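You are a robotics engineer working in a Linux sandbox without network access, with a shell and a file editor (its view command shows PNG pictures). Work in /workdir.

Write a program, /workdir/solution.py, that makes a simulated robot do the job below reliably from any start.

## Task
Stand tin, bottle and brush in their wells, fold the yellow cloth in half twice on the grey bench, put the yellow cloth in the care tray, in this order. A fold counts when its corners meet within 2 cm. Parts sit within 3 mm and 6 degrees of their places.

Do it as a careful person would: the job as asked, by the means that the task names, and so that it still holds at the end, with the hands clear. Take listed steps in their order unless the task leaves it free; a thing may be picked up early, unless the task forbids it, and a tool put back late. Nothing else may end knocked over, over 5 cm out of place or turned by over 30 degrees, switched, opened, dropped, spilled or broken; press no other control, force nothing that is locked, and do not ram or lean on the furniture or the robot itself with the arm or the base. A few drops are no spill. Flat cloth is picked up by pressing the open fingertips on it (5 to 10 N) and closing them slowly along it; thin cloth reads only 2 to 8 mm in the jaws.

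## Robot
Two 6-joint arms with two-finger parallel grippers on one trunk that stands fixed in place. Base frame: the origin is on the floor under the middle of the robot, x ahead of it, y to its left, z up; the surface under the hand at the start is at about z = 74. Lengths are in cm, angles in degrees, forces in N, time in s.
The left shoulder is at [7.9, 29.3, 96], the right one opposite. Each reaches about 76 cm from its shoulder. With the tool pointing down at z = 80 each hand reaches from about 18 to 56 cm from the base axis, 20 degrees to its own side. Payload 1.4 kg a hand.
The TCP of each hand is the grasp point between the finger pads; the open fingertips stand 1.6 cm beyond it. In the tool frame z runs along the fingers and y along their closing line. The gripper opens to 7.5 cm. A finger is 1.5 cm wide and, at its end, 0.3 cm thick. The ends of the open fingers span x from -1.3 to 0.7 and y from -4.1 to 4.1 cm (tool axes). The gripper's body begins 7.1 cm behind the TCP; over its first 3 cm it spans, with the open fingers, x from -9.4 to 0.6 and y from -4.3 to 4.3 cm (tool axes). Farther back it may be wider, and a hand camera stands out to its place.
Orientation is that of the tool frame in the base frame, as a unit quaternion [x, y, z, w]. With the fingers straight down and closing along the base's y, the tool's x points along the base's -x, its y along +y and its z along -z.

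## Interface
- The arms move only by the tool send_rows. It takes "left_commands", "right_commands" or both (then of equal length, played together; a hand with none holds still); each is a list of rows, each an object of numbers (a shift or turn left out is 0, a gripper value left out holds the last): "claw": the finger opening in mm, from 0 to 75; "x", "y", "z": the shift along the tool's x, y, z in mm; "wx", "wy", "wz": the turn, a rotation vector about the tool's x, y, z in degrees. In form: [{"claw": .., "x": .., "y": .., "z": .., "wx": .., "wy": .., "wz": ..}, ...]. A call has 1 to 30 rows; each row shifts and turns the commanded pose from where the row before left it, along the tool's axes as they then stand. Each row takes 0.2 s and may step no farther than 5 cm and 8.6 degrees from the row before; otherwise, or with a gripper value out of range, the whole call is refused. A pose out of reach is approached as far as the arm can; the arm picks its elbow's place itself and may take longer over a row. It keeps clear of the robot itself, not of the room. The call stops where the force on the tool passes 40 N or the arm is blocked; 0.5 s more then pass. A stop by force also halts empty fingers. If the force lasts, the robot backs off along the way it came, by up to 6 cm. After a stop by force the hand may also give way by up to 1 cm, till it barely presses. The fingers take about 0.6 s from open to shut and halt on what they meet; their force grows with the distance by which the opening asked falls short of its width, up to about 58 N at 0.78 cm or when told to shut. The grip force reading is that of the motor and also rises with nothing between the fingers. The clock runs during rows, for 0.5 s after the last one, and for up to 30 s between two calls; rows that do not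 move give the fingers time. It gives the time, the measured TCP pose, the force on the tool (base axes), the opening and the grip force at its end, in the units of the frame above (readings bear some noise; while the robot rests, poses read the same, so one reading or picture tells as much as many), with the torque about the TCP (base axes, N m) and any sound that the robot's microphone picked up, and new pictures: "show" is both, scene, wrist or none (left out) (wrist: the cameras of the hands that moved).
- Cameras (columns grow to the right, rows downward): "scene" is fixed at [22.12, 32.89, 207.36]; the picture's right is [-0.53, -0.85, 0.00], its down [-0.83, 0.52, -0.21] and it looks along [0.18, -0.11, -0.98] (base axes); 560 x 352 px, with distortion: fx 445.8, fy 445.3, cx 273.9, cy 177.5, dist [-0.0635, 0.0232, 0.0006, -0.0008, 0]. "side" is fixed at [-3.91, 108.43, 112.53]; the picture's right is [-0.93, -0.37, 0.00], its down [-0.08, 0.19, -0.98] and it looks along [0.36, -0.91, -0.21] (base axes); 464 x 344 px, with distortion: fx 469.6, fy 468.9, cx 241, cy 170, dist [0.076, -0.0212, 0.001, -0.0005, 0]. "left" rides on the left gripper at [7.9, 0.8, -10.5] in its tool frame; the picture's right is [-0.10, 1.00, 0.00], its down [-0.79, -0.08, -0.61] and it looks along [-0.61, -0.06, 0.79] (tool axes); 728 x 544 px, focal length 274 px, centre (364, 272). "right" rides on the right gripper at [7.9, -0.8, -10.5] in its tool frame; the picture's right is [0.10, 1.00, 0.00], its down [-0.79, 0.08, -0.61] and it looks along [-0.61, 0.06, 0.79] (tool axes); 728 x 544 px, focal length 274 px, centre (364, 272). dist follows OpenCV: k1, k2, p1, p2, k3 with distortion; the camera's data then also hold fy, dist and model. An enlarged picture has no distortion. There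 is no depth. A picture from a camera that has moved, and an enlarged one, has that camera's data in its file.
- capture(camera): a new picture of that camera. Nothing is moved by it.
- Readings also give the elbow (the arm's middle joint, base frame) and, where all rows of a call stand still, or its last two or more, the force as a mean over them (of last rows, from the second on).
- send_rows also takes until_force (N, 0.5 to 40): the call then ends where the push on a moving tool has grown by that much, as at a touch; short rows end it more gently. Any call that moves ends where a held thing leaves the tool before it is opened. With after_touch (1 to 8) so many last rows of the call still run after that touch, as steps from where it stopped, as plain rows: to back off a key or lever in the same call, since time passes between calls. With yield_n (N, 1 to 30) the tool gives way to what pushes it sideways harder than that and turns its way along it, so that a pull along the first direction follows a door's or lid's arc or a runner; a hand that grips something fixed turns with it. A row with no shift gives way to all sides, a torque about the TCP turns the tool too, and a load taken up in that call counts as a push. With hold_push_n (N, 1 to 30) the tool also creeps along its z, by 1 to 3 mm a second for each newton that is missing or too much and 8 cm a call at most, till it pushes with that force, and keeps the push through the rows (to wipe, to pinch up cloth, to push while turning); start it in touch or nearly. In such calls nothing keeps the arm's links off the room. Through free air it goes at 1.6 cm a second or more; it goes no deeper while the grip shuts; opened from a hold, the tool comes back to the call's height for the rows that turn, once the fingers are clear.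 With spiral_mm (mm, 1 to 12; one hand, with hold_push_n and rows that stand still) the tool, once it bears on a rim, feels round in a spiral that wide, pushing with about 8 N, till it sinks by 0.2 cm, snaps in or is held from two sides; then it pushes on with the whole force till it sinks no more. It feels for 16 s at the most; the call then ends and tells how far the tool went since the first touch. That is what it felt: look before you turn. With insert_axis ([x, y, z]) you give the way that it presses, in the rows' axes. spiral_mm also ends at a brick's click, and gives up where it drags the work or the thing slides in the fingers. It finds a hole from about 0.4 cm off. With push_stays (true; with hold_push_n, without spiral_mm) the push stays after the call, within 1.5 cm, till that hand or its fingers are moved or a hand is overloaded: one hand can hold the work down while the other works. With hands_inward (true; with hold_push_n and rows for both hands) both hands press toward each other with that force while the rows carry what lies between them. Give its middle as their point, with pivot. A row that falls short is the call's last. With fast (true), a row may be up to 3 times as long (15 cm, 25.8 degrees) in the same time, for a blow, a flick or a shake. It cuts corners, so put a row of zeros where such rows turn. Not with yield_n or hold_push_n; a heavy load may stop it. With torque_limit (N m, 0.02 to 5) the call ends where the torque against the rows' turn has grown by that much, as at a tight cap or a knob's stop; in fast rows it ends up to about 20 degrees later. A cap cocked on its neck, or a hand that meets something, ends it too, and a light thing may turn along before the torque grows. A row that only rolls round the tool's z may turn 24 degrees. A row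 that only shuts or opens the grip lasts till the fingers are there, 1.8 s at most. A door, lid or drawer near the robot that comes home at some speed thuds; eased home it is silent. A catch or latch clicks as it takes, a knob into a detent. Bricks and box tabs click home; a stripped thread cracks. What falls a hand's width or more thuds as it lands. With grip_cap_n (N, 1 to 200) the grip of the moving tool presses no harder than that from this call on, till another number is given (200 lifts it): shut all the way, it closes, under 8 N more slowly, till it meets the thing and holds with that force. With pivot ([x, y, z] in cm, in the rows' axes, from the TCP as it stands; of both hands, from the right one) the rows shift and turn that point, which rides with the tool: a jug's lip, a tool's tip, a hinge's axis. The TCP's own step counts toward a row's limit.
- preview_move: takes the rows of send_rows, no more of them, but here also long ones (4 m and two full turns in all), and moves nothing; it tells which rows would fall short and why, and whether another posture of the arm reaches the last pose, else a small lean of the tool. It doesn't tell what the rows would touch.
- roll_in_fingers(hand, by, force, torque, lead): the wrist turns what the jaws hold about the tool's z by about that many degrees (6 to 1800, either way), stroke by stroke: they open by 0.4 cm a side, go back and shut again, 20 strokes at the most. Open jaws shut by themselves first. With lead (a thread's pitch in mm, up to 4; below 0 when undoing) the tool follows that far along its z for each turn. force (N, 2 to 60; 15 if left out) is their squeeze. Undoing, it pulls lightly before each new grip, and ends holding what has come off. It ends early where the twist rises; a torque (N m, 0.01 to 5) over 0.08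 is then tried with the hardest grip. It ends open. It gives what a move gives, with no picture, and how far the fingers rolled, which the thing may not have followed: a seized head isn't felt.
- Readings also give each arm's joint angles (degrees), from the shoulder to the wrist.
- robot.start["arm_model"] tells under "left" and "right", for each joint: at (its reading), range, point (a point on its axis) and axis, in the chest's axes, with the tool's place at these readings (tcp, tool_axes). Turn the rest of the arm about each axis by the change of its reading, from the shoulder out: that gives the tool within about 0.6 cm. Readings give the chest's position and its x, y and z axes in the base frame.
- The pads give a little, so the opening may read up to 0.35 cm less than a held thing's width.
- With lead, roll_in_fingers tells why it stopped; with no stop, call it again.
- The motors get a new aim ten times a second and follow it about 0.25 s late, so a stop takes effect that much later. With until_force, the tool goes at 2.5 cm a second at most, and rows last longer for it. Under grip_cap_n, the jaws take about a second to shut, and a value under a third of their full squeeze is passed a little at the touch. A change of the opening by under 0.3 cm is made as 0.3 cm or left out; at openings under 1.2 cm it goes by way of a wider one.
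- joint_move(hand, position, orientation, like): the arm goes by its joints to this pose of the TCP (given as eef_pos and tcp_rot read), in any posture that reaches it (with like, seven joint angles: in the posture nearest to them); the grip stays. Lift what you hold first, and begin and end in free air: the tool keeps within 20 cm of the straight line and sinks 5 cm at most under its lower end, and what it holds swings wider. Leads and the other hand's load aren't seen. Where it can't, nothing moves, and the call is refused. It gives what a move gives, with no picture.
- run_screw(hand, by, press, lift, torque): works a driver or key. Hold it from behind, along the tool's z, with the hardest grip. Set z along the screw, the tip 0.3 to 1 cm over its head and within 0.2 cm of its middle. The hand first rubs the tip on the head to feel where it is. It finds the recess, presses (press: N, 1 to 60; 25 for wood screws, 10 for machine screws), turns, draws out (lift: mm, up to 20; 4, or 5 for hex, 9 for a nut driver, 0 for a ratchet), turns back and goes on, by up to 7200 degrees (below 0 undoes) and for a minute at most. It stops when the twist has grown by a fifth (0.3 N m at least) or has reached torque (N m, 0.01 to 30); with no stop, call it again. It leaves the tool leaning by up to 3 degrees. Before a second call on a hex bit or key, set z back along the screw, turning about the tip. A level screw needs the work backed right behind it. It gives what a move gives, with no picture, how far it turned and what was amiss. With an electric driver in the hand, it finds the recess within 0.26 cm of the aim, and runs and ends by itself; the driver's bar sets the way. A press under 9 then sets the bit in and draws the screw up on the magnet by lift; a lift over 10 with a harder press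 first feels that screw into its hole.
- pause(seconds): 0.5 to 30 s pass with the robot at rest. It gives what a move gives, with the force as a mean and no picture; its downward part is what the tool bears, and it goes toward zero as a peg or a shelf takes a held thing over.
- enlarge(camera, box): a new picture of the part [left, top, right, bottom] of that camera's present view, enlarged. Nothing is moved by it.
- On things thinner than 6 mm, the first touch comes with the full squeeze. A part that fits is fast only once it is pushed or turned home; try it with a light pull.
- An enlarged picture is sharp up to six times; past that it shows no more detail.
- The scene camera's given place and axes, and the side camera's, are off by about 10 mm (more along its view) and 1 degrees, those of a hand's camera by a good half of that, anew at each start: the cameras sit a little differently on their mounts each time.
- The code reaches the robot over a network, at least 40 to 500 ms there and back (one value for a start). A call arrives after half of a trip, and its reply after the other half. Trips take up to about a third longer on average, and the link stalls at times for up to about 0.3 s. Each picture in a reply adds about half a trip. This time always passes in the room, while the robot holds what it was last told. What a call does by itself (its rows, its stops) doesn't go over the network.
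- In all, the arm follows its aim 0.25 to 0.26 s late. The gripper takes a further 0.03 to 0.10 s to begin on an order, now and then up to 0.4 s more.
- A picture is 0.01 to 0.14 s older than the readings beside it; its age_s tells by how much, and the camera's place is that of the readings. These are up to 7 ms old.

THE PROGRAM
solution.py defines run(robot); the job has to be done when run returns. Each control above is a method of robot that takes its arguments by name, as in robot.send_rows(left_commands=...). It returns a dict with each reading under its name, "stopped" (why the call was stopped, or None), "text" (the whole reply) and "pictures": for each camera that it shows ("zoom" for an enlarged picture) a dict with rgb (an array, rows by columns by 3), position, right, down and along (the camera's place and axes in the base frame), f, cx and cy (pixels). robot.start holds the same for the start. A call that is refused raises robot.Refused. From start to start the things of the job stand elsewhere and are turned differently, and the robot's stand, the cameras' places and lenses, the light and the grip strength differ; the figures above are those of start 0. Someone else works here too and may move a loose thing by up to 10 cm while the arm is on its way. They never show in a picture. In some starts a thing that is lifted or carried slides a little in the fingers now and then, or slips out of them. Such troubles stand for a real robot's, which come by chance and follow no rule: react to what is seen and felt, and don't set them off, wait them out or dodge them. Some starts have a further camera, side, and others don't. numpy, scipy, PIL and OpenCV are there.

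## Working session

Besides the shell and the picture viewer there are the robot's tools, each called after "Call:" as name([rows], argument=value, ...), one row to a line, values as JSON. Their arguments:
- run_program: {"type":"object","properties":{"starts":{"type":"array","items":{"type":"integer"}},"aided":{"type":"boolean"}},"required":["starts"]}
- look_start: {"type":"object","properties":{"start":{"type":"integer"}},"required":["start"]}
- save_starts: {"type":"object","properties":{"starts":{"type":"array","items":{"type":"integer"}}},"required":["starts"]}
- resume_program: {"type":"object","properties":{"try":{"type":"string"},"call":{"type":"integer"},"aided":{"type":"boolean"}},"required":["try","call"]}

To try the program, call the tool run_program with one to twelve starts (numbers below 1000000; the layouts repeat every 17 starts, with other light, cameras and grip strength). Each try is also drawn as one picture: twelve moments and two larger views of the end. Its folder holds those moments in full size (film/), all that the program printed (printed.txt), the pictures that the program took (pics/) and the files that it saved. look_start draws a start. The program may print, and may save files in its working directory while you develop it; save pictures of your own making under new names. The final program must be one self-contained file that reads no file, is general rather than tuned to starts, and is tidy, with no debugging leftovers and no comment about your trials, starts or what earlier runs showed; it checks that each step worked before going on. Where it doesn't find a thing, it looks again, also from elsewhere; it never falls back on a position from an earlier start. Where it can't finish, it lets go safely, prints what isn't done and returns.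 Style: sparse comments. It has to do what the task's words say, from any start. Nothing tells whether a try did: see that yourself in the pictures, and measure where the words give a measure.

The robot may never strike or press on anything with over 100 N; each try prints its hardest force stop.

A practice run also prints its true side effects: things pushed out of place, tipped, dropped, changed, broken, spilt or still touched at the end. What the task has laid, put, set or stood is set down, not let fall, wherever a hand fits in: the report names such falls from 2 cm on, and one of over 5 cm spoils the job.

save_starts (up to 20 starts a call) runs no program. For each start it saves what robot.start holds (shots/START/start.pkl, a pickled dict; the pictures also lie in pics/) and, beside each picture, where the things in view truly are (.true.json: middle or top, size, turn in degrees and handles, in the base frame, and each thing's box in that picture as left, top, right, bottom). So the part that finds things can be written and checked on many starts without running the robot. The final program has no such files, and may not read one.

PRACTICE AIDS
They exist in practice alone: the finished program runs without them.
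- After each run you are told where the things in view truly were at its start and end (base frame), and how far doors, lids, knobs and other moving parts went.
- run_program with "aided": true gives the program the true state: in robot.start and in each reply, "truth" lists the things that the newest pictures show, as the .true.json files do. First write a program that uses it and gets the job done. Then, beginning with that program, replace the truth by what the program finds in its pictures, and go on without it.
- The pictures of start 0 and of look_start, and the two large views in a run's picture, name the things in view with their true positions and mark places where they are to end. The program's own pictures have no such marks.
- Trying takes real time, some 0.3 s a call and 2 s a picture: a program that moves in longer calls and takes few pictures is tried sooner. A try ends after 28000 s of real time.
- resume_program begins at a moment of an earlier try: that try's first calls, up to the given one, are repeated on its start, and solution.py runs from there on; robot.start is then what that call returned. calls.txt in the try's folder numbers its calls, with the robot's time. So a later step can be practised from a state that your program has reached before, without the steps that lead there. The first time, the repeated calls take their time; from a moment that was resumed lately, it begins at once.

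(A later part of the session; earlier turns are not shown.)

```bash
cd /workdir; ls; ls src dev runs; wc -l src/*.py dev/*.py; nproc
```

```text
dev
insp.py
m_left0.png
m_left1.png
m_right0.png
m_right1.png
m_scene0.png
m_scene1.png
pics
runs
shots
solution.py
src
start0
t.png
t2.png
dev:
IM.pkl
X.pkl
base.py
build.sh
cal.pkl
cal2.pkl
cl0.py
cl1.py
cl2.py
cl3.py
cl4.py
cl5.py
cl6.py
dbg.py
fit0.py
last.py
lib0.py
mont.py
obs0.pkl
pick.py
pnp0.py
sum.sh
t1.py
t10.py
t11.py
t12.py
t13.py
t14.py
t15.py
t16.py
t17.py
t18.py
t2.py
t3.py
t4.py
t5.py
t6.py
t7.py
t8.py
t9.py
x1.py
x10.py
x11.py
x12.py
x13.py
x2.py
x3.py
x4.py
x5.py
x6.py
x7.py
x8.py
x9.py

runs:
002_start0
003_start0
004_start0
005_start0
006_start0
007_start0
007_start11
007_start13
007_start2
007_start6
007_start9
008_start0
008_start4
008_start9
009_start0
009_start9
010_start0
010_start12
010_start2
010_start4
011_start0
011_start1
011_start10
011_start11
011_start2
011_start3
011_start4
011_start5
011_start6
011_start7
011_start8
011_start9
012_start0
012_start1
012_start10
012_start11
012_start2
012_start3
012_start4
012_start5
012_start6
012_start7
012_start8
012_start9
013_start0
013_start1
013_start10
013_start11
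013_start2
013_start3
013_start4
013_start5
013_start6
013_start7
013_start8
013_start9
014_start0
014_start9
015_start0
015_start1
015_start10
015_start11
015_start2
015_start3
015_start4
015_start5
015_start6
015_start7
015_start8
015_start9
016_start0
016_start1
016_start12
016_start13
016_start14
016_start2
016_start3
016_start6
016_start7
016_start9
017_start0
017_start1
017_start10
017_start11
017_start2
017_start3
017_start4
017_start5
017_start6
017_start7
017_start8
017_start9
018_start0
018_start1
018_start2
019_start0
019_start1
019_start5
020_start0
020_start1
020_start10
020_start11
020_start2
020_start3
020_start4
020_start5
020_start6
020_start7
020_start8
020_start9
021_start0
021_start1
021_start10
021_start11
021_start2
021_start3
021_start4
021_start5
021_start6
021_start7
021_start8
021_start9

src:
a_geometry.py
b_pictures.py
c_tray.py
d_arm.py
e_rig.py
f_cloth.py
    97 src/a_geometry.py
   161 src/b_pictures.py
    68 src/c_tray.py
   195 src/d_arm.py
   157 src/e_rig.py
    76 src/f_cloth.py
   107 dev/base.py
   111 dev/cl0.py
   139 dev/cl1.py
   101 dev/cl2.py
   173 dev/cl3.py
    83 dev/cl4.py
    93 dev/cl5.py
   108 dev/cl6.py
    55 dev/dbg.py
    83 dev/fit0.py
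     4 dev/last.py
    84 dev/lib0.py
    13 dev/mont.py
    16 dev/pick.py
    21 dev/pnp0.py
     6 dev/t1.py
    20 dev/t10.py
    43 dev/t11.py
    21 dev/t12.py
    13 dev/t13.py
    18 dev/t14.py
    10 dev/t15.py
    16 dev/t16.py
    14 dev/t17.py
    14 dev/t18.py
    12 dev/t2.py
    16 dev/t3.py
    21 dev/t4.py
    26 dev/t5.py
    33 dev/t6.py
    11 dev/t7.py
     8 dev/t8.py
    37 dev/t9.py
    21 dev/x1.py
     9 dev/x10.py
    25 dev/x11.py
     8 dev/x12.py
     8 dev/x13.py
    30 dev/x2.py
    62 dev/x3.py
    12 dev/x4.py
    14 dev/x5.py
    12 dev/x6.py
    20 dev/x7.py
    10 dev/x8.py
    18 dev/x9.py
  2533 total
2
```

```bash
cd /workdir; cat src/a_geometry.py src/b_pictures.py src/c_tray.py
```

```text
"""Stands tin, bottle and brush in their wells, folds the cloth twice and lays it in the tray.

Lengths are in cm and angles in degrees. Poses are 4x4 matrices in a frame in which the bench is
level at BENCH. The cameras and the arms are calibrated against the tray while the program runs.
"""
import cv2
import numpy as np
from scipy.ndimage import map_coordinates
from scipy.optimize import least_squares
from scipy.spatial.transform import Rotation

BENCH = 74.0
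UP = np.array([0.0, 0.0, 1.0])


class Unfinished(Exception):
    """A step could not be done."""


# ---------------------------------------------------------------- geometry

def turn(vector):
    return cv2.Rodrigues(np.radians(np.asarray(vector, float)))[0]


def turn_vector(matrix):
    return Rotation.from_matrix(matrix).as_rotvec(degrees=True)


def frame(rotation=np.eye(3), place=(0, 0, 0)):
    pose = np.eye(4)
    pose[:3, :3], pose[:3, 3] = rotation, place
    return pose


def inverse(pose):
    return frame(pose[:3, :3].T, -pose[:3, :3].T @ pose[:3, 3])


def apply(pose, points):
    return np.asarray(points, float) @ pose[:3, :3].T + pose[:3, 3]


def about(pivot, change):
    """A turn by change[:3] about the pivot, then a shift by change[3:]."""
    rotation = turn(change[:3])
    return frame(rotation, pivot - rotation @ pivot + change[3:])


def change_of(pivot, pose):
    return np.r_[turn_vector(pose[:3, :3]), apply(pose, pivot) - pivot]


def shifted(pose, shift):
    return frame(place=shift) @ pose


def between(first, second, share):
    rotation = first[:3, :3] @ turn(share * turn_vector(first[:3, :3].T @ second[:3, :3]))
    return frame(rotation, first[:3, 3] + share * (second[:3, 3] - first[:3, 3]))


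def flat(x, y, yaw=0.0, z=BENCH):
    return frame(turn([0, 0, yaw]), [x, y, z])


def pointing(place, yaw, lean=0.0):
    """A tool pose with the fingers down, leaning forward about their closing line."""
    return frame(turn([0, 0, yaw]) @ turn([0, -lean, 0]) @ np.diag([-1.0, 1.0, -1.0]), place)


def bearing(vector):
    return float(np.degrees(np.arctan2(vector[1], vector[0])))


def heading(angle):
    return np.array([np.cos(np.radians(angle)), np.sin(np.radians(angle))])


def wrap(angle, period=360.0):
    return (angle + period / 2) % period - period / 2


def norm(vector):
    return float(np.linalg.norm(vector))


def unit(vectors):
    vectors = np.asarray(vectors, float)
    return vectors / np.maximum(np.linalg.norm(vectors, axis=-1, keepdims=True), 1e-9)


def nearest_rotation(matrix):
    left, _, right = np.linalg.svd(matrix)
    return left @ right


# ---------------------------------------------------------------- pictures

class View:
    """An undistorted picture, its colours scaled so that the bench is white, and its camera's pose."""

    def __init__(self, picture, pose):
        rgb = cv2.GaussianBlur(np.asarray(picture["rgb"], np.float32), (0, 0), 0.8)
        self.rgb = rgb / self.white(rgb)
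        self.focal, self.centre = picture["f"], np.array([picture["cx"], picture["cy"]])
        self.size = np.array(rgb.shape[1::-1])
        self.pose = pose
        self.hidden = np.zeros(rgb.shape[:2], np.uint8)

    @staticmethod
    def white(rgb):
        pixels = rgb[::4, ::4].reshape(-1, 3)
        pale = pixels[pixels.min(1) > 0.68 * pixels.max(1)]
        if len(pale) < 50:
            return np.float32(np.percentile(pixels, 90))
        level = pale.mean(1)
        return np.median(pale[level >= 0.7 * np.percentile(level, 97)], 0)

    def pixels(self, points, pose=None):
        """Where points lie in the picture; with a pose they are given in that frame."""
        to_camera = inverse(self.pose) if pose is None else inverse(self.pose) @ pose
        local = apply(to_camera, points)
        return local[..., :2] / np.maximum(local[..., 2:], 0.5) * self.focal + self.centre

    def on_level(self, pixels, z):
        pixels = np.asarray(pixels, float)
        rays = np.concatenate([(pixels - self.centre) / self.focal, np.ones(pixels.shape[:-1] + (1,))], -1)
        rays = rays @ self.pose[:3, :3].T
        return self.pose[:3, 3] + rays * (z - self.pose[2, 3]) / rays[..., 2:]

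    def shows(self, pixels):
        inside = ((pixels > 1) & (pixels < self.size - 2)).all(-1)
        index = np.clip(np.rint(pixels), 0, self.size - 1).astype(int)
        return inside & (self.hidden[index[..., 1], index[..., 0]] == 0)

    def colours(self, pixels):
        where = [pixels[..., 1], pixels[..., 0]]
        return np.stack([map_coordinates(self.rgb[..., k], where, order=1, mode="nearest") for k in range(3)], -1)

    def hide(self, points, pose):
        corners = np.clip(self.pixels(points, pose), -4000, 4000).astype(np.int32)
        cv2.fillConvexPoly(self.hidden, cv2.convexHull(corners), 1)


class Plan:
    """A view redrawn as seen from above; rows run along x and columns along y."""

    def __init__(self, view, low, high, z=BENCH, cell=0.2):
        self.low, self.cell = np.array(low, float), cell
        x, y = np.meshgrid(np.arange(low[0], high[0], cell), np.arange(low[1], high[1], cell), indexing="ij")
        self.places = np.stack([x, y], -1)
        pixels = view.pixels(np.stack([x, y, np.full_like(x, z)], -1))
        self.rgb, self.seen = view.colours(pixels), view.shows(pixels)

    def place(self, row, column):
        return self.low + self.cell * np.stack([row, column], -1)


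def is_brown(rgb):
    red, green, blue = np.moveaxis(rgb, -1, 0)
    return (red > 1.17 * green) & (blue > 0.62 * green) & (green < 0.75)


def is_green(rgb):
    red, green, _ = np.moveaxis(rgb, -1, 0)
    return (green > 1.2 * red) & (green < 0.8)


def is_yellow(rgb):
    red, green, blue = np.moveaxis(rgb, -1, 0)
    return (blue < 0.62 * green) & (red > 0.95 * green) & (red < 1.42 * green) & (green > 0.25)


def edges(points, along, outward, contrast):
    """Rows of edge points: place, direction, outward side, and how the colour rises outward."""
    parts = np.broadcast_arrays(*(np.asarray(a, float) for a in (points, along, outward, contrast)))
    return np.concatenate(parts, -1)


def find_edges(view, pose, model, reach):
    """Looks across each model edge for the nearest strong step in colour."""
    points, along, outward, contrast = np.split(model, 4, axis=1)
    pixels = view.pixels(points, pose)
    normal = unit(view.pixels(points + 0.01 * along, pose) - pixels)[:, ::-1] * [1, -1]
    normal *= np.sign(((view.pixels(points + 0.01 * outward, pose) - pixels) * normal).sum(1))[:, None]
    steps = np.arange(-reach - 0.5, reach + 0.6, 0.5)
    line = pixels[:, None] + normal[:, None] * steps[None, :, None]
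    slope = np.gradient(view.colours(line), axis=1) * 2
    signed = np.einsum("nsc,nc->ns", slope, contrast)
    strength = np.where(contrast.any(1)[:, None], signed, np.linalg.norm(slope, axis=2) / 2)
    peak = (strength[:, 1:-1] >= strength[:, :-2]) & (strength[:, 1:-1] >= strength[:, 2:])
    merit = np.where(peak & view.shows(line)[:, 1:-1], strength[:, 1:-1], 0) / (1 + (steps[1:-1] / reach) ** 2)
    rows, best = np.arange(len(points)), merit.argmax(1) + 1
    before, top, after = (strength[rows, best + k] for k in (-1, 0, 1))
    offset = steps[best] + np.clip(0.25 * (before - after) / np.minimum(before - 2 * top + after, -1e-9), -0.5, 0.5)
    seen = view.shows(pixels)
    return pixels + normal * offset[:, None], normal, seen & (merit.max(1) > 0) & (top > 0.015), seen


class Fit:
    """A model's pose, refined until its edges lie on those of the picture."""

    def __init__(self, view, guess, model_from, doubt, reaches, pivot=np.zeros(3)):
        """model_from(eye) gives the edges seen from that place in the model's frame. doubt is the
        guess's uncertainty, as a turn about the pivot and a shift, both in the model's frame."""
        change, prior = np.zeros(6), np.diag(1 / np.asarray(doubt, float) ** 2)
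        for reach in reaches:
            pose = guess @ about(pivot, change)
            model = model_from(apply(inverse(pose), view.pose[:3, 3]))
            found, normal, usable, seen = find_edges(view, pose, model, reach)
            points, found, normal = model[usable, :3], found[usable], normal[usable]

            def misses(values):
                return ((view.pixels(points, guess @ about(pivot, values)) - found) * normal).sum(1)

            for scale in (reach / 2, reach / 3, reach / 4, reach / 5):
                miss = misses(change)
                slopes = np.array([(misses(change + 1e-3 * axis) - miss) / 1e-3 for axis in np.eye(6)]).T
                weight = 1 / (1 + (miss / scale) ** 2) ** 2 / max(scale, 1.0) ** 2
                self.information = slopes.T @ (slopes * weight[:, None])
                change = change - np.linalg.solve(self.information + prior, slopes.T @ (miss * weight) + prior @ change)
        self.pose, self.change = guess @ about(pivot, change), change
        self.hits = int((np.abs(misses(change)) < 0.35 * reaches[-1]).sum())
        self.share = self.hits / max(int(seen.sum()), 1)


def circle(radius, count, middle=(0, 0)):
    normals = heading(np.arange(count) * 360 / count).T
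    return normals * radius + middle, normals


def rectangle(half, spacing, middle=(0, 0)):
    points, normals = [], []
    for axis in (0, 1):
        run = np.linspace(-1, 1, int(2 * half[1 - axis] / spacing) + 2)[1:-1] * half[1 - axis]
        for sign in (-1, 1):
            normal = sign * np.eye(2)[axis]
            points.append(normal * half[axis] + run[:, None] * np.eye(2)[1 - axis] + middle)
            normals.append(np.tile(normal, (len(run), 1)))
    return np.concatenate(points), np.concatenate(normals)


def level_edges(shape, z, contrast):
    points, normals = shape
    zero = np.zeros(len(points))
    return edges(np.c_[points, zero + z], np.c_[-normals[:, 1], normals[:, 0], zero], np.c_[normals, zero], contrast)


def faces(shape, eye):
    return ((eye[:2] - shape[0]) * shape[1]).sum(1) > 0


def wall_outline(shape, foot, top, eye, contrast):
    """An upright wall's outline: its foot where it faces the eye, else its top."""
    return level_edges(shape, np.where(faces(shape, eye), foot, top), contrast)


# ---------------------------------------------------------------- the tray

TRAY_HALF, TRAY_TOP, TRAY_FLOOR, WELL_WALL = (10.5, 18.0), 2.4, 0.6, 0.49
TIN_WELL, BOTTLE_WELL, BRUSH_WELL, CLOTH_BAY = (5.73, -10.53), (-4.0, -14.03), (-4.0, -7.41), (0.0, 7.2)
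TO_BROWN, TO_PALE = (1.0, -1.0, 0.0), (-0.25, 0.35, 0.35)


def tray_edges(eye):
    model = [wall_outline(rectangle(TRAY_HALF, 0.8), 0, TRAY_TOP, eye, TO_PALE)]
    for outside in (0, 1):
        wall = outside * WELL_WALL
        for (points, normals), top in ((circle(2.89 + wall, 40, TIN_WELL), 1.33),
                                       (circle(1.68 + wall, 28, BOTTLE_WELL), 1.5),
                                       (rectangle((4.62 + wall, 1.72 + wall), 0.6, BRUSH_WELL), 1.3)):
            model.append(wall_outline((points, normals * (2 * outside - 1)), TRAY_FLOOR, top, eye, TO_BROWN))
    return np.concatenate(model)


def tray_pattern():
    """Points on and around the tray, with the weights of brown and of green at each."""
    grid = np.mgrid[-12.5:12.6:1.0, -20.5:20.6:1.0].reshape(2, -1).T
    inside = (np.abs(grid) < TRAY_HALF).all(1)
    rims = np.concatenate([circle(3.15, 20, TIN_WELL)[0], circle(1.95, 12, BOTTLE_WELL)[0],
                           rectangle((4.85, 1.95), 1.0, BRUSH_WELL)[0]])
    points = np.r_[np.c_[grid, np.full(len(grid), 1.5)], np.c_[rims, np.full(len(rims), 1.3)]]
    return (points, np.r_[np.where(inside, 1.0, -3.0), np.zeros(len(rims))],
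            np.r_[np.zeros(len(grid)), np.full(len(rims), 2.0)])


def tray_merit(view):
    """A function that tells how well a pose of the tray suits the colours in the view."""
    points, brown_weight, green_weight = tray_pattern()
    brown, green = is_brown(view.rgb), is_green(view.rgb)

    def merit(pose):
        pixels = view.pixels(points, pose)
        seen = view.shows(pixels)
        column, row = np.rint(pixels[seen]).astype(int).T
        return brown_weight[seen] @ brown[row, column] + green_weight[seen] @ green[row, column]

    return merit


def align_tray(view, guess, pivot, doubt):
    """A rough pose of the tray, by a narrowing search around the guess."""
    merit, best = tray_merit(view), np.zeros(6)
    scatter = np.random.default_rng(0).normal(size=(5, 400, 6)) * doubt
    for scale, changes in zip((1.0, 0.6, 0.35, 0.2, 0.12), scatter):
        best = max(best + scale * np.r_[np.zeros((1, 6)), changes],
                   key=lambda change: merit(guess @ about(pivot, change)) - 2 * norm(change / doubt) ** 2)
    return guess @ about(pivot, best)


def search_tray(view):
    """The tray's rough pose, from a view of the whole bench."""
    plan = Plan(view, (15, -65), (85, 45), BENCH + 1.5, 0.5)
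    brown = (is_brown(plan.rgb) & plan.seen).astype(np.float32)
    grid = np.moveaxis(np.mgrid[-24:24.1:0.5, -24:24.1:0.5], 0, -1)
    poses = []
    for yaw in range(-90, 90, 3):
        beyond = (np.abs(grid @ turn([0, 0, yaw])[:2, :2]) - TRAY_HALF).max(-1)
        pattern = np.where(beyond < 0, 1, np.where(beyond < 2.5, -2, 0)).astype(np.float32)
        match = cv2.filter2D(brown, -1, pattern, borderType=cv2.BORDER_CONSTANT)
        place = plan.place(*np.unravel_index(match.argmax(), match.shape))
        poses += [flat(*place, yaw), flat(*place, yaw + 180)]
    return max(poses, key=tray_merit(view))
```

```bash
cd /workdir; cat src/d_arm.py src/e_rig.py src/f_cloth.py
```

```text
# ---------------------------------------------------------------- the arms

FINGERTIP = np.array([0.1, 0.0, 1.6])
FINGER_BACK = np.array([[0.65, 0.31, 1.3], [0.64, 0.74, -1.1], [0.65, 2.355, -5.0]])
FINGER_FRONT = np.array([[-0.74, 0, 1.3], [-1.98, 0, -0.2], [-3.12, 0, -2.2], [-4.03, 0, -3.6]])
FINGER_END = np.array([[0.64, 0.1, 1.6], [0.64, 0.2, 1.6]])
MOUNT_DOUBT = np.array([0.5, 0.5, 0.5, 0.35, 0.35, 0.9])


def finger_edges(opening):
    model = []
    for side in (-1, 1):
        mirror = np.array([1, side, 1])
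        for line, outward, count in ((FINGER_BACK, (0, 1, 0), 9), (FINGER_FRONT, (0, -1, 0), 4), (FINGER_END, UP, 4)):
            line = (line + [0, opening / 2, 0]) * mirror
            for start, end in zip(line, line[1:]):
                points = np.linspace(start, end, count + 2)[1:-1]
                model.append(edges(points, unit(end - start), outward * mirror, (0.15, 0.15, 0.15)))
    return np.concatenate(model)


def hand_blocks(opening):
    """Convex pieces that cover the gripper, in the tool's frame."""
    blocks = [np.array([[x, y, z] for x in (-9.5, 0.9) for y in (-6.3, 6.3) for z in (-5.4, -14)])]
    tip = [[0.85, -0.15, 1.8], [0.85, 0.5, 1.8], [-0.8, -0.15, 1.8], [-0.8, 0.5, 1.8]]
    waist = [[0.85, -0.15, -1.1], [0.85, 0.95, -1.1], [-2.8, -0.15, -1.1], [-2.8, 0.95, -1.1]]
    root = [[0.85, -0.15, -6.0], [0.85, 3.0, -6.0], [-6.2, -0.15, -6.0], [-6.2, 3.0, -6.0]]
    for piece in (tip + waist, waist + root):
        blocks += [(np.array(piece) + [0, opening / 2, 0]) * [1, side, 1] for side in (-1, 1)]
    return blocks


class Arm:
    """One arm's geometry, and how its true pose differs from the pose that it reads."""

    # Joint offsets, the base's turn and shift, and the camera's turn and shift on its mount.
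    USUAL = np.r_[np.zeros(6), 0.1, -0.7, 0.1, 0, 0, -0.2, np.zeros(6)]
    DOUBT = np.r_[0.5, 0.6, 0.6, 4.0, 2.0, 3.0, 0.25, 0.6, 1.5, 3.0, 3.0, 0.6]
    PLAY = np.array([0.15, 0.15, 0.15, 0.2, 0.2, 0.2])
    SAG = np.array([0, 0, 0, 0.07, 0.1, 0])
    # How far each joint stays behind its aim by friction.
    LAG = np.array([0.15, 1.1, 0.65, 0.55, 0.65, 0.5])

    def __init__(self, name, start):
        self.name, self.side = name, 1.0 if name == "left" else -1.0
        self.foot = np.array(start["arm_model"][name]["point"][0]) + start["chest position"]
        self.shoulder_height = start["arm_model"][name]["point"][1][2] + start["chest position"][2]
        self.update(start)
        self.restart(self.read)
        self.mount = inverse(self.read) @ stated_pose(start["pictures"][name])
        self.errors = self.USUAL.copy()
        self.mount_guess, self.mount_weight = np.zeros(6), np.diag(1 / MOUNT_DOUBT)
        self.sightings = []

    def update(self, reply):
        self.read = frame(Rotation.from_quat(reply[self.name + "_tcp_rot"]).as_matrix(), reply[self.name + "_eef_pos"])
        self.opening = reply[self.name + "_grip_width"]
        self.force = np.array(reply[self.name + "_ft_force"])
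        self.torque = np.array(reply[self.name + "_ft_torque"])

    def restart(self, read):
        """Takes the robot's aim to be this pose. The goal is where the reading is meant to be."""
        self.aim, self.goal, self.lead = read, read, np.zeros(6)

    def joints(self, pose):
        """The six joints' angles, axes and places for a tool pose as read."""
        wrist, along = apply(pose, [-4.43, 0, -16.6]), pose[:3, 2]
        swing = bearing(wrist - self.foot)
        ahead, across = np.r_[heading(swing), 0], np.r_[heading(swing + 90), 0]
        nose = unit(np.cross(along, across))
        knuckle = wrist + 7.4 * np.cross(nose, across)
        shoulder = np.r_[self.foot[:2] + 2.0 * ahead[:2], self.shoulder_height]
        out, up = (knuckle - shoulder) @ ahead, knuckle[2] - shoulder[2]
        bend = np.arccos(np.clip((out ** 2 + up ** 2 - 26.4 ** 2 - 25.22 ** 2) / (2 * 26.4 * 25.22), -1, 1))
        lift = np.arctan2(out, up) - np.arctan2(25.22 * np.sin(bend), 26.4 + 25.22 * np.cos(bend))
        elbow = shoulder + 26.4 * (np.sin(lift) * ahead + np.cos(lift) * UP)
        pitch = np.arctan2(-nose[2], nose @ ahead) + np.pi - lift - bend
        roll = np.arctan2(-pose[:3, 0] @ np.cross(nose, along), -pose[:3, 0] @ nose)
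        angles = np.degrees([np.radians(swing), lift, bend, pitch, np.arcsin(along @ across), roll])
        angles += [0, 0, 13.76, -13.76, 0, 0]
        return angles, [UP, across, across, across, nose, -along], [self.foot, shoulder, elbow, knuckle, wrist, wrist]

    def angles(self, pose):
        return self.joints(pose)[0]

    def turned(self, pose, angles, sag=np.zeros(6)):
        """The pose after the joints have turned by these angles, and given way to the hand's weight."""
        _, axes, places = self.joints(pose)
        weight, total = apply(pose, [-4.2, 0, -12.5]), np.eye(4)
        for axis, place, angle, give in zip(axes, places, angles, sag):
            lever = weight - place
            total = total @ about(place, np.r_[axis * (angle + give * (lever[0] * axis[1] - lever[1] * axis[0])), 0, 0, 0])
        return total @ pose

    def as_true(self, read, errors):
        return about(self.foot, errors[6:12]) @ self.turned(read, errors[:6], self.SAG)

    @property
    def pose(self):
        return self.as_true(self.read, self.errors)

    @property
    def camera_on_tool(self):
        return self.mount @ about(np.zeros(3), self.errors[12:])

    def as_read(self, pose):
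        read = pose
        for _ in range(3):
            read = read @ inverse(self.as_true(read, self.errors)) @ pose
        return frame(nearest_rotation(read[:3, :3]), read[:3, 3])

    def reaches(self, pose, margin=1.0):
        swing, lift, bend, pitch, yaw, roll = self.angles(self.as_read(pose))
        return (22 + 14 * margin < bend < 174 - 6 * margin and abs(pitch) < 87 - 5 * margin
                and abs(roll) < 116 - 8 * margin and abs(yaw) < 60 and lift > -40 and abs(swing) < 100)

    def aim_for(self, pose):
        """The aim that brings the tool on to this true pose, each joint being led against its friction."""
        read = self.as_read(pose)
        self.lead = np.clip(self.lead + 4 * (self.angles(read) - self.angles(self.goal)), -self.LAG, self.LAG)
        self.goal = read
        return self.turned(read, self.lead)

    def corrected_aim(self):
        """The aim that takes out what each joint still misses of the goal."""
        miss = self.angles(self.goal) - self.angles(self.read)
        way = np.sign(miss)
        lead = way * np.clip(way * (self.lead + miss), 0.6 * self.LAG, self.LAG + 1.0)
        self.lead = np.where(np.abs(miss) > 0.1, lead, self.lead)
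        return self.turned(self.goal, self.lead)

    def miss(self):
        """How far the tool is from its goal, in cm and in degrees."""
        change = change_of(self.read[:3, 3], self.goal @ inverse(self.read))
        return norm(change[3:]), norm(change[:3])

    def row_to(self, aim):
        step = inverse(self.aim) @ aim
        share = min(1.0, 4.9 / max(norm(step[:3, 3]), 1e-9), 8.5 / max(norm(turn_vector(step[:3, :3])), 1e-9))
        step = between(np.eye(4), step, share)
        self.aim = self.aim @ step
        values = np.r_[10 * step[:3, 3], turn_vector(step[:3, :3])]
        return dict(zip(("x", "y", "z", "wx", "wy", "wz"), values.round(4).tolist()))

    def arc_to(self, pose):
        """The path to a pose along which all joints turn evenly."""
        angles = self.angles(self.as_read(pose)) - self.angles(self.goal)
        return [self.as_true(self.turned(self.goal, share * angles), self.errors) for share in (0.2, 0.4, 0.6, 0.8)] + [pose]

    def toward(self, place):
        return bearing(np.asarray(place)[:2] - self.foot[:2])

    def fit_fingers(self, view, opening):
        """Finds the camera's place on its mount from the outline of the fingers."""
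        view.pose = np.eye(4)
        model, pivot = finger_edges(opening), self.mount[:3, 3]
        fits = []
        for x, y, z in np.mgrid[-0.5:0.6:0.5, -0.5:0.6:0.5, -1.4:1.5:1.4].reshape(3, -1).T:
            guess = inverse(self.mount @ frame(place=[x, y, z]))
            fits.append(Fit(view, guess, lambda eye: model, [0.6] * 3 + [1.0] * 3, (14, 9, 6, 4, 3, 3), pivot))
        best = max(fits, key=lambda fit: fit.hits)
        if best.share < 0.6:
            return False
        self.mount_guess = change_of(np.zeros(3), inverse(self.mount) @ inverse(best.pose))
        self.mount_weight = np.diag(1 / np.array([0.2, 0.3, 0.3, 0.06, 0.06, 0.08]))
        self.calibrate()
        return True

    def add_sighting(self, read, camera, fit, guess, pivot):
        """Notes where a fit of the tray puts the camera at this reading."""
        _, axes, places = self.joints(read)
        to_tray = inverse(guess)
        play = np.array([change_of(pivot, to_tray @ about(place, np.r_[axis * angle, 0, 0, 0]) @ guess)
                         for axis, place, angle in zip(axes, places, self.PLAY)])
        spread = np.linalg.inv(fit.information + 1e-3 * np.eye(6)) + play.T @ play + 0.03 ** 2 * np.eye(6)
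        self.sightings.append((read, camera, guess, pivot, np.linalg.cholesky(np.linalg.inv(spread)).T))
        self.calibrate()

    def calibrate(self):
        def misses(errors):
            on_tool = self.mount @ about(np.zeros(3), errors[12:])
            out = [(errors - self.USUAL)[:12] / self.DOUBT, self.mount_weight @ (errors[12:] - self.mount_guess)]
            for read, camera, tray, pivot, weight in self.sightings[:6] + self.sightings[6:][-6:]:
                expected = self.as_true(read, errors) @ on_tool
                out.append(weight @ change_of(pivot, inverse(tray) @ expected @ inverse(camera) @ tray))
            return np.concatenate(out)

        self.errors = least_squares(misses, self.errors, loss="soft_l1", f_scale=2.5, max_nfev=4).x


def stated_pose(picture):
    axes = np.array([picture["right"], picture["down"], picture["along"]], float).T
    return frame(nearest_rotation(axes), picture["position"])


# ---------------------------------------------------------------- moving and looking

class Rig:
    """The robot, moved along paths of true poses."""

    def __init__(self, robot):
        self.robot = robot
        self.arms = self.left, self.right = Arm("left", robot.start), Arm("right", robot.start)
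        self.tray = self.overhead = None

    def note(self, reply):
        for arm in self.arms:
            arm.update(reply)

    def play(self, aims, openings=None, **options):
        """Sends the arms through their aims and openings, row by row. Returns why it stopped, or None."""
        for first in range(0, len(next(iter(aims.values()))), 30):
            commands = {}
            for arm, poses in aims.items():
                rows = [arm.row_to(pose) for pose in poses[first:first + 30]]
                for row, opening in zip(rows, (openings or {}).get(arm, [])[first:]):
                    row["claw"] = round(10 * float(opening), 2)
                commands[arm.name + "_commands"] = rows
            reply = self.robot.send_rows(**commands, **options)
            self.note(reply)
            if reply["stopped"]:
                for arm in aims:
                    arm.restart(arm.read)
                return reply["stopped"]
        return None

    def move(self, paths, step=3.0, rest=3, opening=None, **options):
        """Moves the arms in step along straight lines through their lists of poses."""
        aims = {arm: [] for arm in paths}
        last = {arm: arm.as_true(arm.goal, arm.errors) for arm in paths}
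        for poses in zip(*paths.values()):
            changes = [inverse(last[arm]) @ pose for arm, pose in zip(paths, poses)]
            count = max(max(norm(c[:3, 3]) / step, norm(turn_vector(c[:3, :3])) / 6.5) for c in changes)
            for arm, pose in zip(paths, poses):
                shares = np.linspace(0, 1, int(count) + 2)[1:]
                aims[arm] += [arm.aim_for(between(last[arm], pose, share)) for share in shares]
                last[arm] = pose
        aims = {arm: poses + poses[-1:] * rest for arm, poses in aims.items()}
        return self.play(aims, None if opening is None else {arm: [opening] for arm in paths}, **options)

    def settle(self, arms, near=0.15, level=0.35, tries=4):
        """Brings the tools to their goals, to so many cm and degrees."""
        for _ in range(tries):
            off = [arm for arm in arms if (np.array(arm.miss()) > (near, level)).any()]
            if not off or self.play({arm: [arm.corrected_aim()] * 3 for arm in off}):
                break

    def grip(self, arms, openings, **options):
        """Sets the fingers to these openings, one after the other."""
        return self.play({arm: [arm.aim] * len(openings) for arm in arms}, {arm: openings for arm in arms}, **options)

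    def jump(self, arm, pose):
        """Goes through free air by the joints, which also makes the robot's aim known."""
        read = arm.as_read(pose)
        swing, lift, bend, pitch, yaw, roll = arm.angles(read)
        like = [-arm.side * swing, lift, 0.0, bend, pitch, 90 + arm.side * yaw, arm.side * roll]
        try:
            self.note(self.robot.joint_move(hand=arm.name, position=read[:3, 3].tolist(), like=[float(a) for a in like],
                                            orientation=Rotation.from_matrix(read[:3, :3]).as_quat().tolist()))
        except self.robot.Refused:
            self.move({arm: arm.arc_to(pose)}, step=4.0)
            return
        arm.restart(read)
        self.play({arm: [read] * 2})

    def look(self, arm):
        view = View(self.robot.capture(camera=arm.name)["pictures"][arm.name], arm.pose @ arm.camera_on_tool)
        for block in hand_blocks(arm.opening):
            view.hide(block, arm.pose)
        return view

    def overview(self, middle, half):
        """An enlarged view, from the scene camera, of the bench around a place."""
        picture, pose = self.overhead
        whole = View(picture, pose)
        around = whole.pixels(middle + half * np.c_[heading(np.arange(0, 360, 30)).T, np.zeros(12)])
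        box = np.r_[np.clip(around.min(0), 0, whole.size - 20), np.clip(around.max(0), 20, whole.size)]
        return View(self.robot.enlarge(camera="scene", box=[int(v) for v in box])["pictures"]["zoom"], pose)

    def sight_tray(self, arm, view):
        """Calibrates the arm on the tray in this view, and corrects the view's pose."""
        eye = apply(inverse(self.tray), view.pose[:3, 3])
        doubt = np.array([4.0, 4.0, 4.0, 2.5, 2.5, 1.2]) / (1 + len(arm.sightings[:5]))
        guess = self.tray if len(arm.sightings) > 4 else align_tray(view, self.tray, eye, doubt)
        fit = Fit(view, guess, tray_edges, [2, 2, 2, 1, 1, 1], (12, 8, 5, 3, 3), eye)
        if fit.hits < 120 or fit.share < 0.45:
            return False
        view.pose = self.tray @ inverse(fit.pose) @ view.pose
        arm.add_sighting(arm.read, view.pose, fit, self.tray, eye)
        return True


def within_reach(arm, place, yaw, lean, roll=0.0):
    """The pose nearest to this one that the arm reaches, by leaning more or else staying short."""
    inward = unit(np.r_[arm.foot[:2] - place[:2], 0])
    for short in np.arange(0, 40, 2.0):
        for extra in np.arange(0, max(36 - lean, 1), 5.0):
            pose = pointing(place + short * inward, yaw, lean + extra) @ frame(turn([roll, 0, 0]))
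            if arm.reaches(pose):
                return pose
    raise Unfinished("no pose within the %s arm's reach" % arm.name)


def park(rig, arm):
    swing = 70 if arm is rig.left else -35
    pose = pointing(np.r_[arm.foot[:2] + 23 * heading(swing), BENCH + 22], swing, 10)
    if norm(arm.pose[:3, 3] - pose[:3, 3]) > 4:
        rig.jump(arm, pose)


def locate_tray(rig):
    for attempt in range(3):
        picture = rig.robot.capture(camera="scene")["pictures"]["scene"]
        matrix = np.array([[picture["f"], 0, picture["cx"]], [0, picture.get("fy", picture["f"]), picture["cy"]], [0, 0, 1]])
        square = np.array([matrix[0], [0, picture["f"], picture["cy"]], matrix[2]])
        straight = cv2.undistort(np.asarray(picture["rgb"]), matrix, np.array(picture.get("dist", np.zeros(5))), None, square)
        view = View(dict(picture, rgb=straight), stated_pose(picture))
        fit = Fit(view, search_tray(view), tray_edges, [1, 1, 3, 1, 1, 1], (5, 4, 3, 2, 2))
        if fit.share > 0.3:
            rig.tray = flat(*fit.pose[:2, 3], bearing(fit.pose[:3, 0]))
            rig.overhead = picture, rig.tray @ inverse(fit.pose) @ view.pose
            return
        for arm in rig.arms:
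            park(rig, arm)
    raise Unfinished("the tray was not found")


# Poses for calibration: the tool's place from the tray's middle, its yaw, lean and roll.
SURVEY = {
    "right": [(-8, -5, 20, 10, 25, 0), (-5, -12, 15, 65, 15, 8), (4, -6, 15, 5, 25, -8), (-6, 4, 15, -35, 20, 0),
              (-12, -8, 14, 15, 35, 0), (0, -6, 14, -10, 0, 0), (-4, -6, 17, 40, 30, -6), (-8, -2, 15, -15, 20, 8)],
    "left": [(-6, 8, 20, -55, 30, 0), (-12, 10, 14, -30, 35, 8), (2, 12, 14, -100, 25, -8), (-14, -2, 15, 0, 25, 0),
             (-2, 22, 12, -85, 30, 0), (-12, 16, 11, -10, 5, 0), (-6, 10, 16, -70, 30, 6), (-10, 6, 14, -20, 25, -6)],
}


def survey(rig, arm):
    """Calibrates an arm from pictures of the tray and of its own fingers."""
    brightest = None
    for x, y, height, yaw, lean, roll in SURVEY[arm.name]:
        rig.jump(arm, within_reach(arm, rig.tray[:3, 3] + [x, y, height], yaw, lean, roll))
        view = rig.look(arm)
        rig.sight_tray(arm, view)
        brightest = view.rgb if brightest is None else np.maximum(brightest, view.rgb)
        if len(arm.sightings) == 6:
            break
    if len(arm.sightings) < 4:
        raise Unfinished("the %s arm could not be calibrated" % arm.name)
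    view.rgb, view.hidden = brightest, np.zeros_like(view.hidden)
    arm.fit_fingers(view, arm.opening)


# ---------------------------------------------------------------- seeing the cloth

def cloth_patches(view):
    """The outlines of the yellow patches on the bench, largest first, without their hidden parts."""
    mask = (is_yellow(view.rgb) & (view.hidden == 0)).astype(np.uint8)
    contours = cv2.findContours(cv2.morphologyEx(mask, cv2.MORPH_OPEN, np.ones((3, 3), np.uint8)),
                                cv2.RETR_EXTERNAL, cv2.CHAIN_APPROX_NONE)[0]
    blocked = cv2.dilate(np.pad(view.hidden[1:-1, 1:-1], 1, constant_values=1), np.ones((5, 5), np.uint8))
    patches = []
    for pixels in (contour[:, 0] for contour in contours if len(contour) > 40):
        points = view.on_level(pixels, BENCH + 0.15)
        ahead = apply(inverse(view.pose), points)[:, 2] > 0
        if ahead.all() and (np.abs(np.median(points, 0)[:2] - (50, 8)) < (36, 48)).all():
            area = cv2.contourArea(points[:, :2].astype(np.float32))
            patches.append((area, points[blocked[pixels[:, 1], pixels[:, 0]] == 0] * [1, 1, 0] + BENCH * UP))
    return [points for area, points in sorted(patches, key=lambda patch: -patch[0]) if area > 2]


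def cloth_outline(view):
    points = np.concatenate(cloth_patches(view) + [np.zeros((0, 3))])
    return points[np.unique(np.rint(points / 0.15), axis=0, return_index=True)[1]]


def fit_side(outline, start, end, width):
    """The straight part of an outline near a line, as a point and a direction, or None."""
    middle, along = (start + end) / 2, unit(end - start)
    across = np.cross(UP, along)
    run, off = (outline - middle) @ along, (outline - middle) @ across
    near = (np.abs(run) < norm(end - start) / 2) & (np.abs(off) < width)
    run, off = run[near], off[near]
    if len(run) < 12:
        return None
    slopes, offsets = np.mgrid[-0.3:0.31:0.02, -width:width:0.1].reshape(2, -1)
    votes = np.maximum(1 - ((off - slopes[:, None] * run - offsets[:, None]) / 0.35) ** 2, 0).sum(1)
    best = (votes * (1 - np.abs(slopes))).argmax()
    close = np.abs(off - slopes[best] * run - offsets[best]) < 0.4
    if close.sum() < 12 or np.ptp(run[close]) < 2:
        return None
    slope, offset = np.polyfit(run[close], off[close], 1)
    return middle + offset * across, unit(along + slope * across)


def crossing(first, second):
    (point, along), (other, way) = first, second
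    return point + along * np.cross(other - point, way)[2] / np.cross(along, way)[2]


def fit_corner(outline, corner, ways, width=2.5, reach=8.0):
    """The outline's corner near this one, whose sides leave it in these two directions, or None."""
    for width in (width, 1.0):
        sides = [fit_side(outline, corner + 0.5 * way, corner + reach * way, width) for way in ways]
        if any(side is None for side in sides):
            return None
        corner, ways = crossing(*sides), [way for _, way in sides]
    return corner


def cloth_corners(outline):
    """The corners of a four-sided outline: near left, near right, far right, far left."""
    box = cv2.boxPoints(cv2.minAreaRect(outline[:, :2].astype(np.float32))).astype(float)
    box = np.c_[box, np.full(4, BENCH)][np.argsort([(bearing(corner - box.mean(0)) - 90) % 360 for corner in box])]
    sides = [fit_side(outline, start, end, 2.0) or (start, unit(end - start))
             for start, end in zip(box, np.roll(box, -1, 0))]
    return np.array([crossing(sides[k - 1], sides[k]) for k in range(4)])


def find_cloth(rig, middle, half):
    for arm in rig.arms:
        park(rig, arm)
    for middle, half in ((middle, half), (np.array([50, 10, BENCH]), 55)):
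        patches = cloth_patches(rig.overview(middle, half))
        if patches:
            return cloth_corners(patches[0])
    raise Unfinished("the cloth was not found")
```

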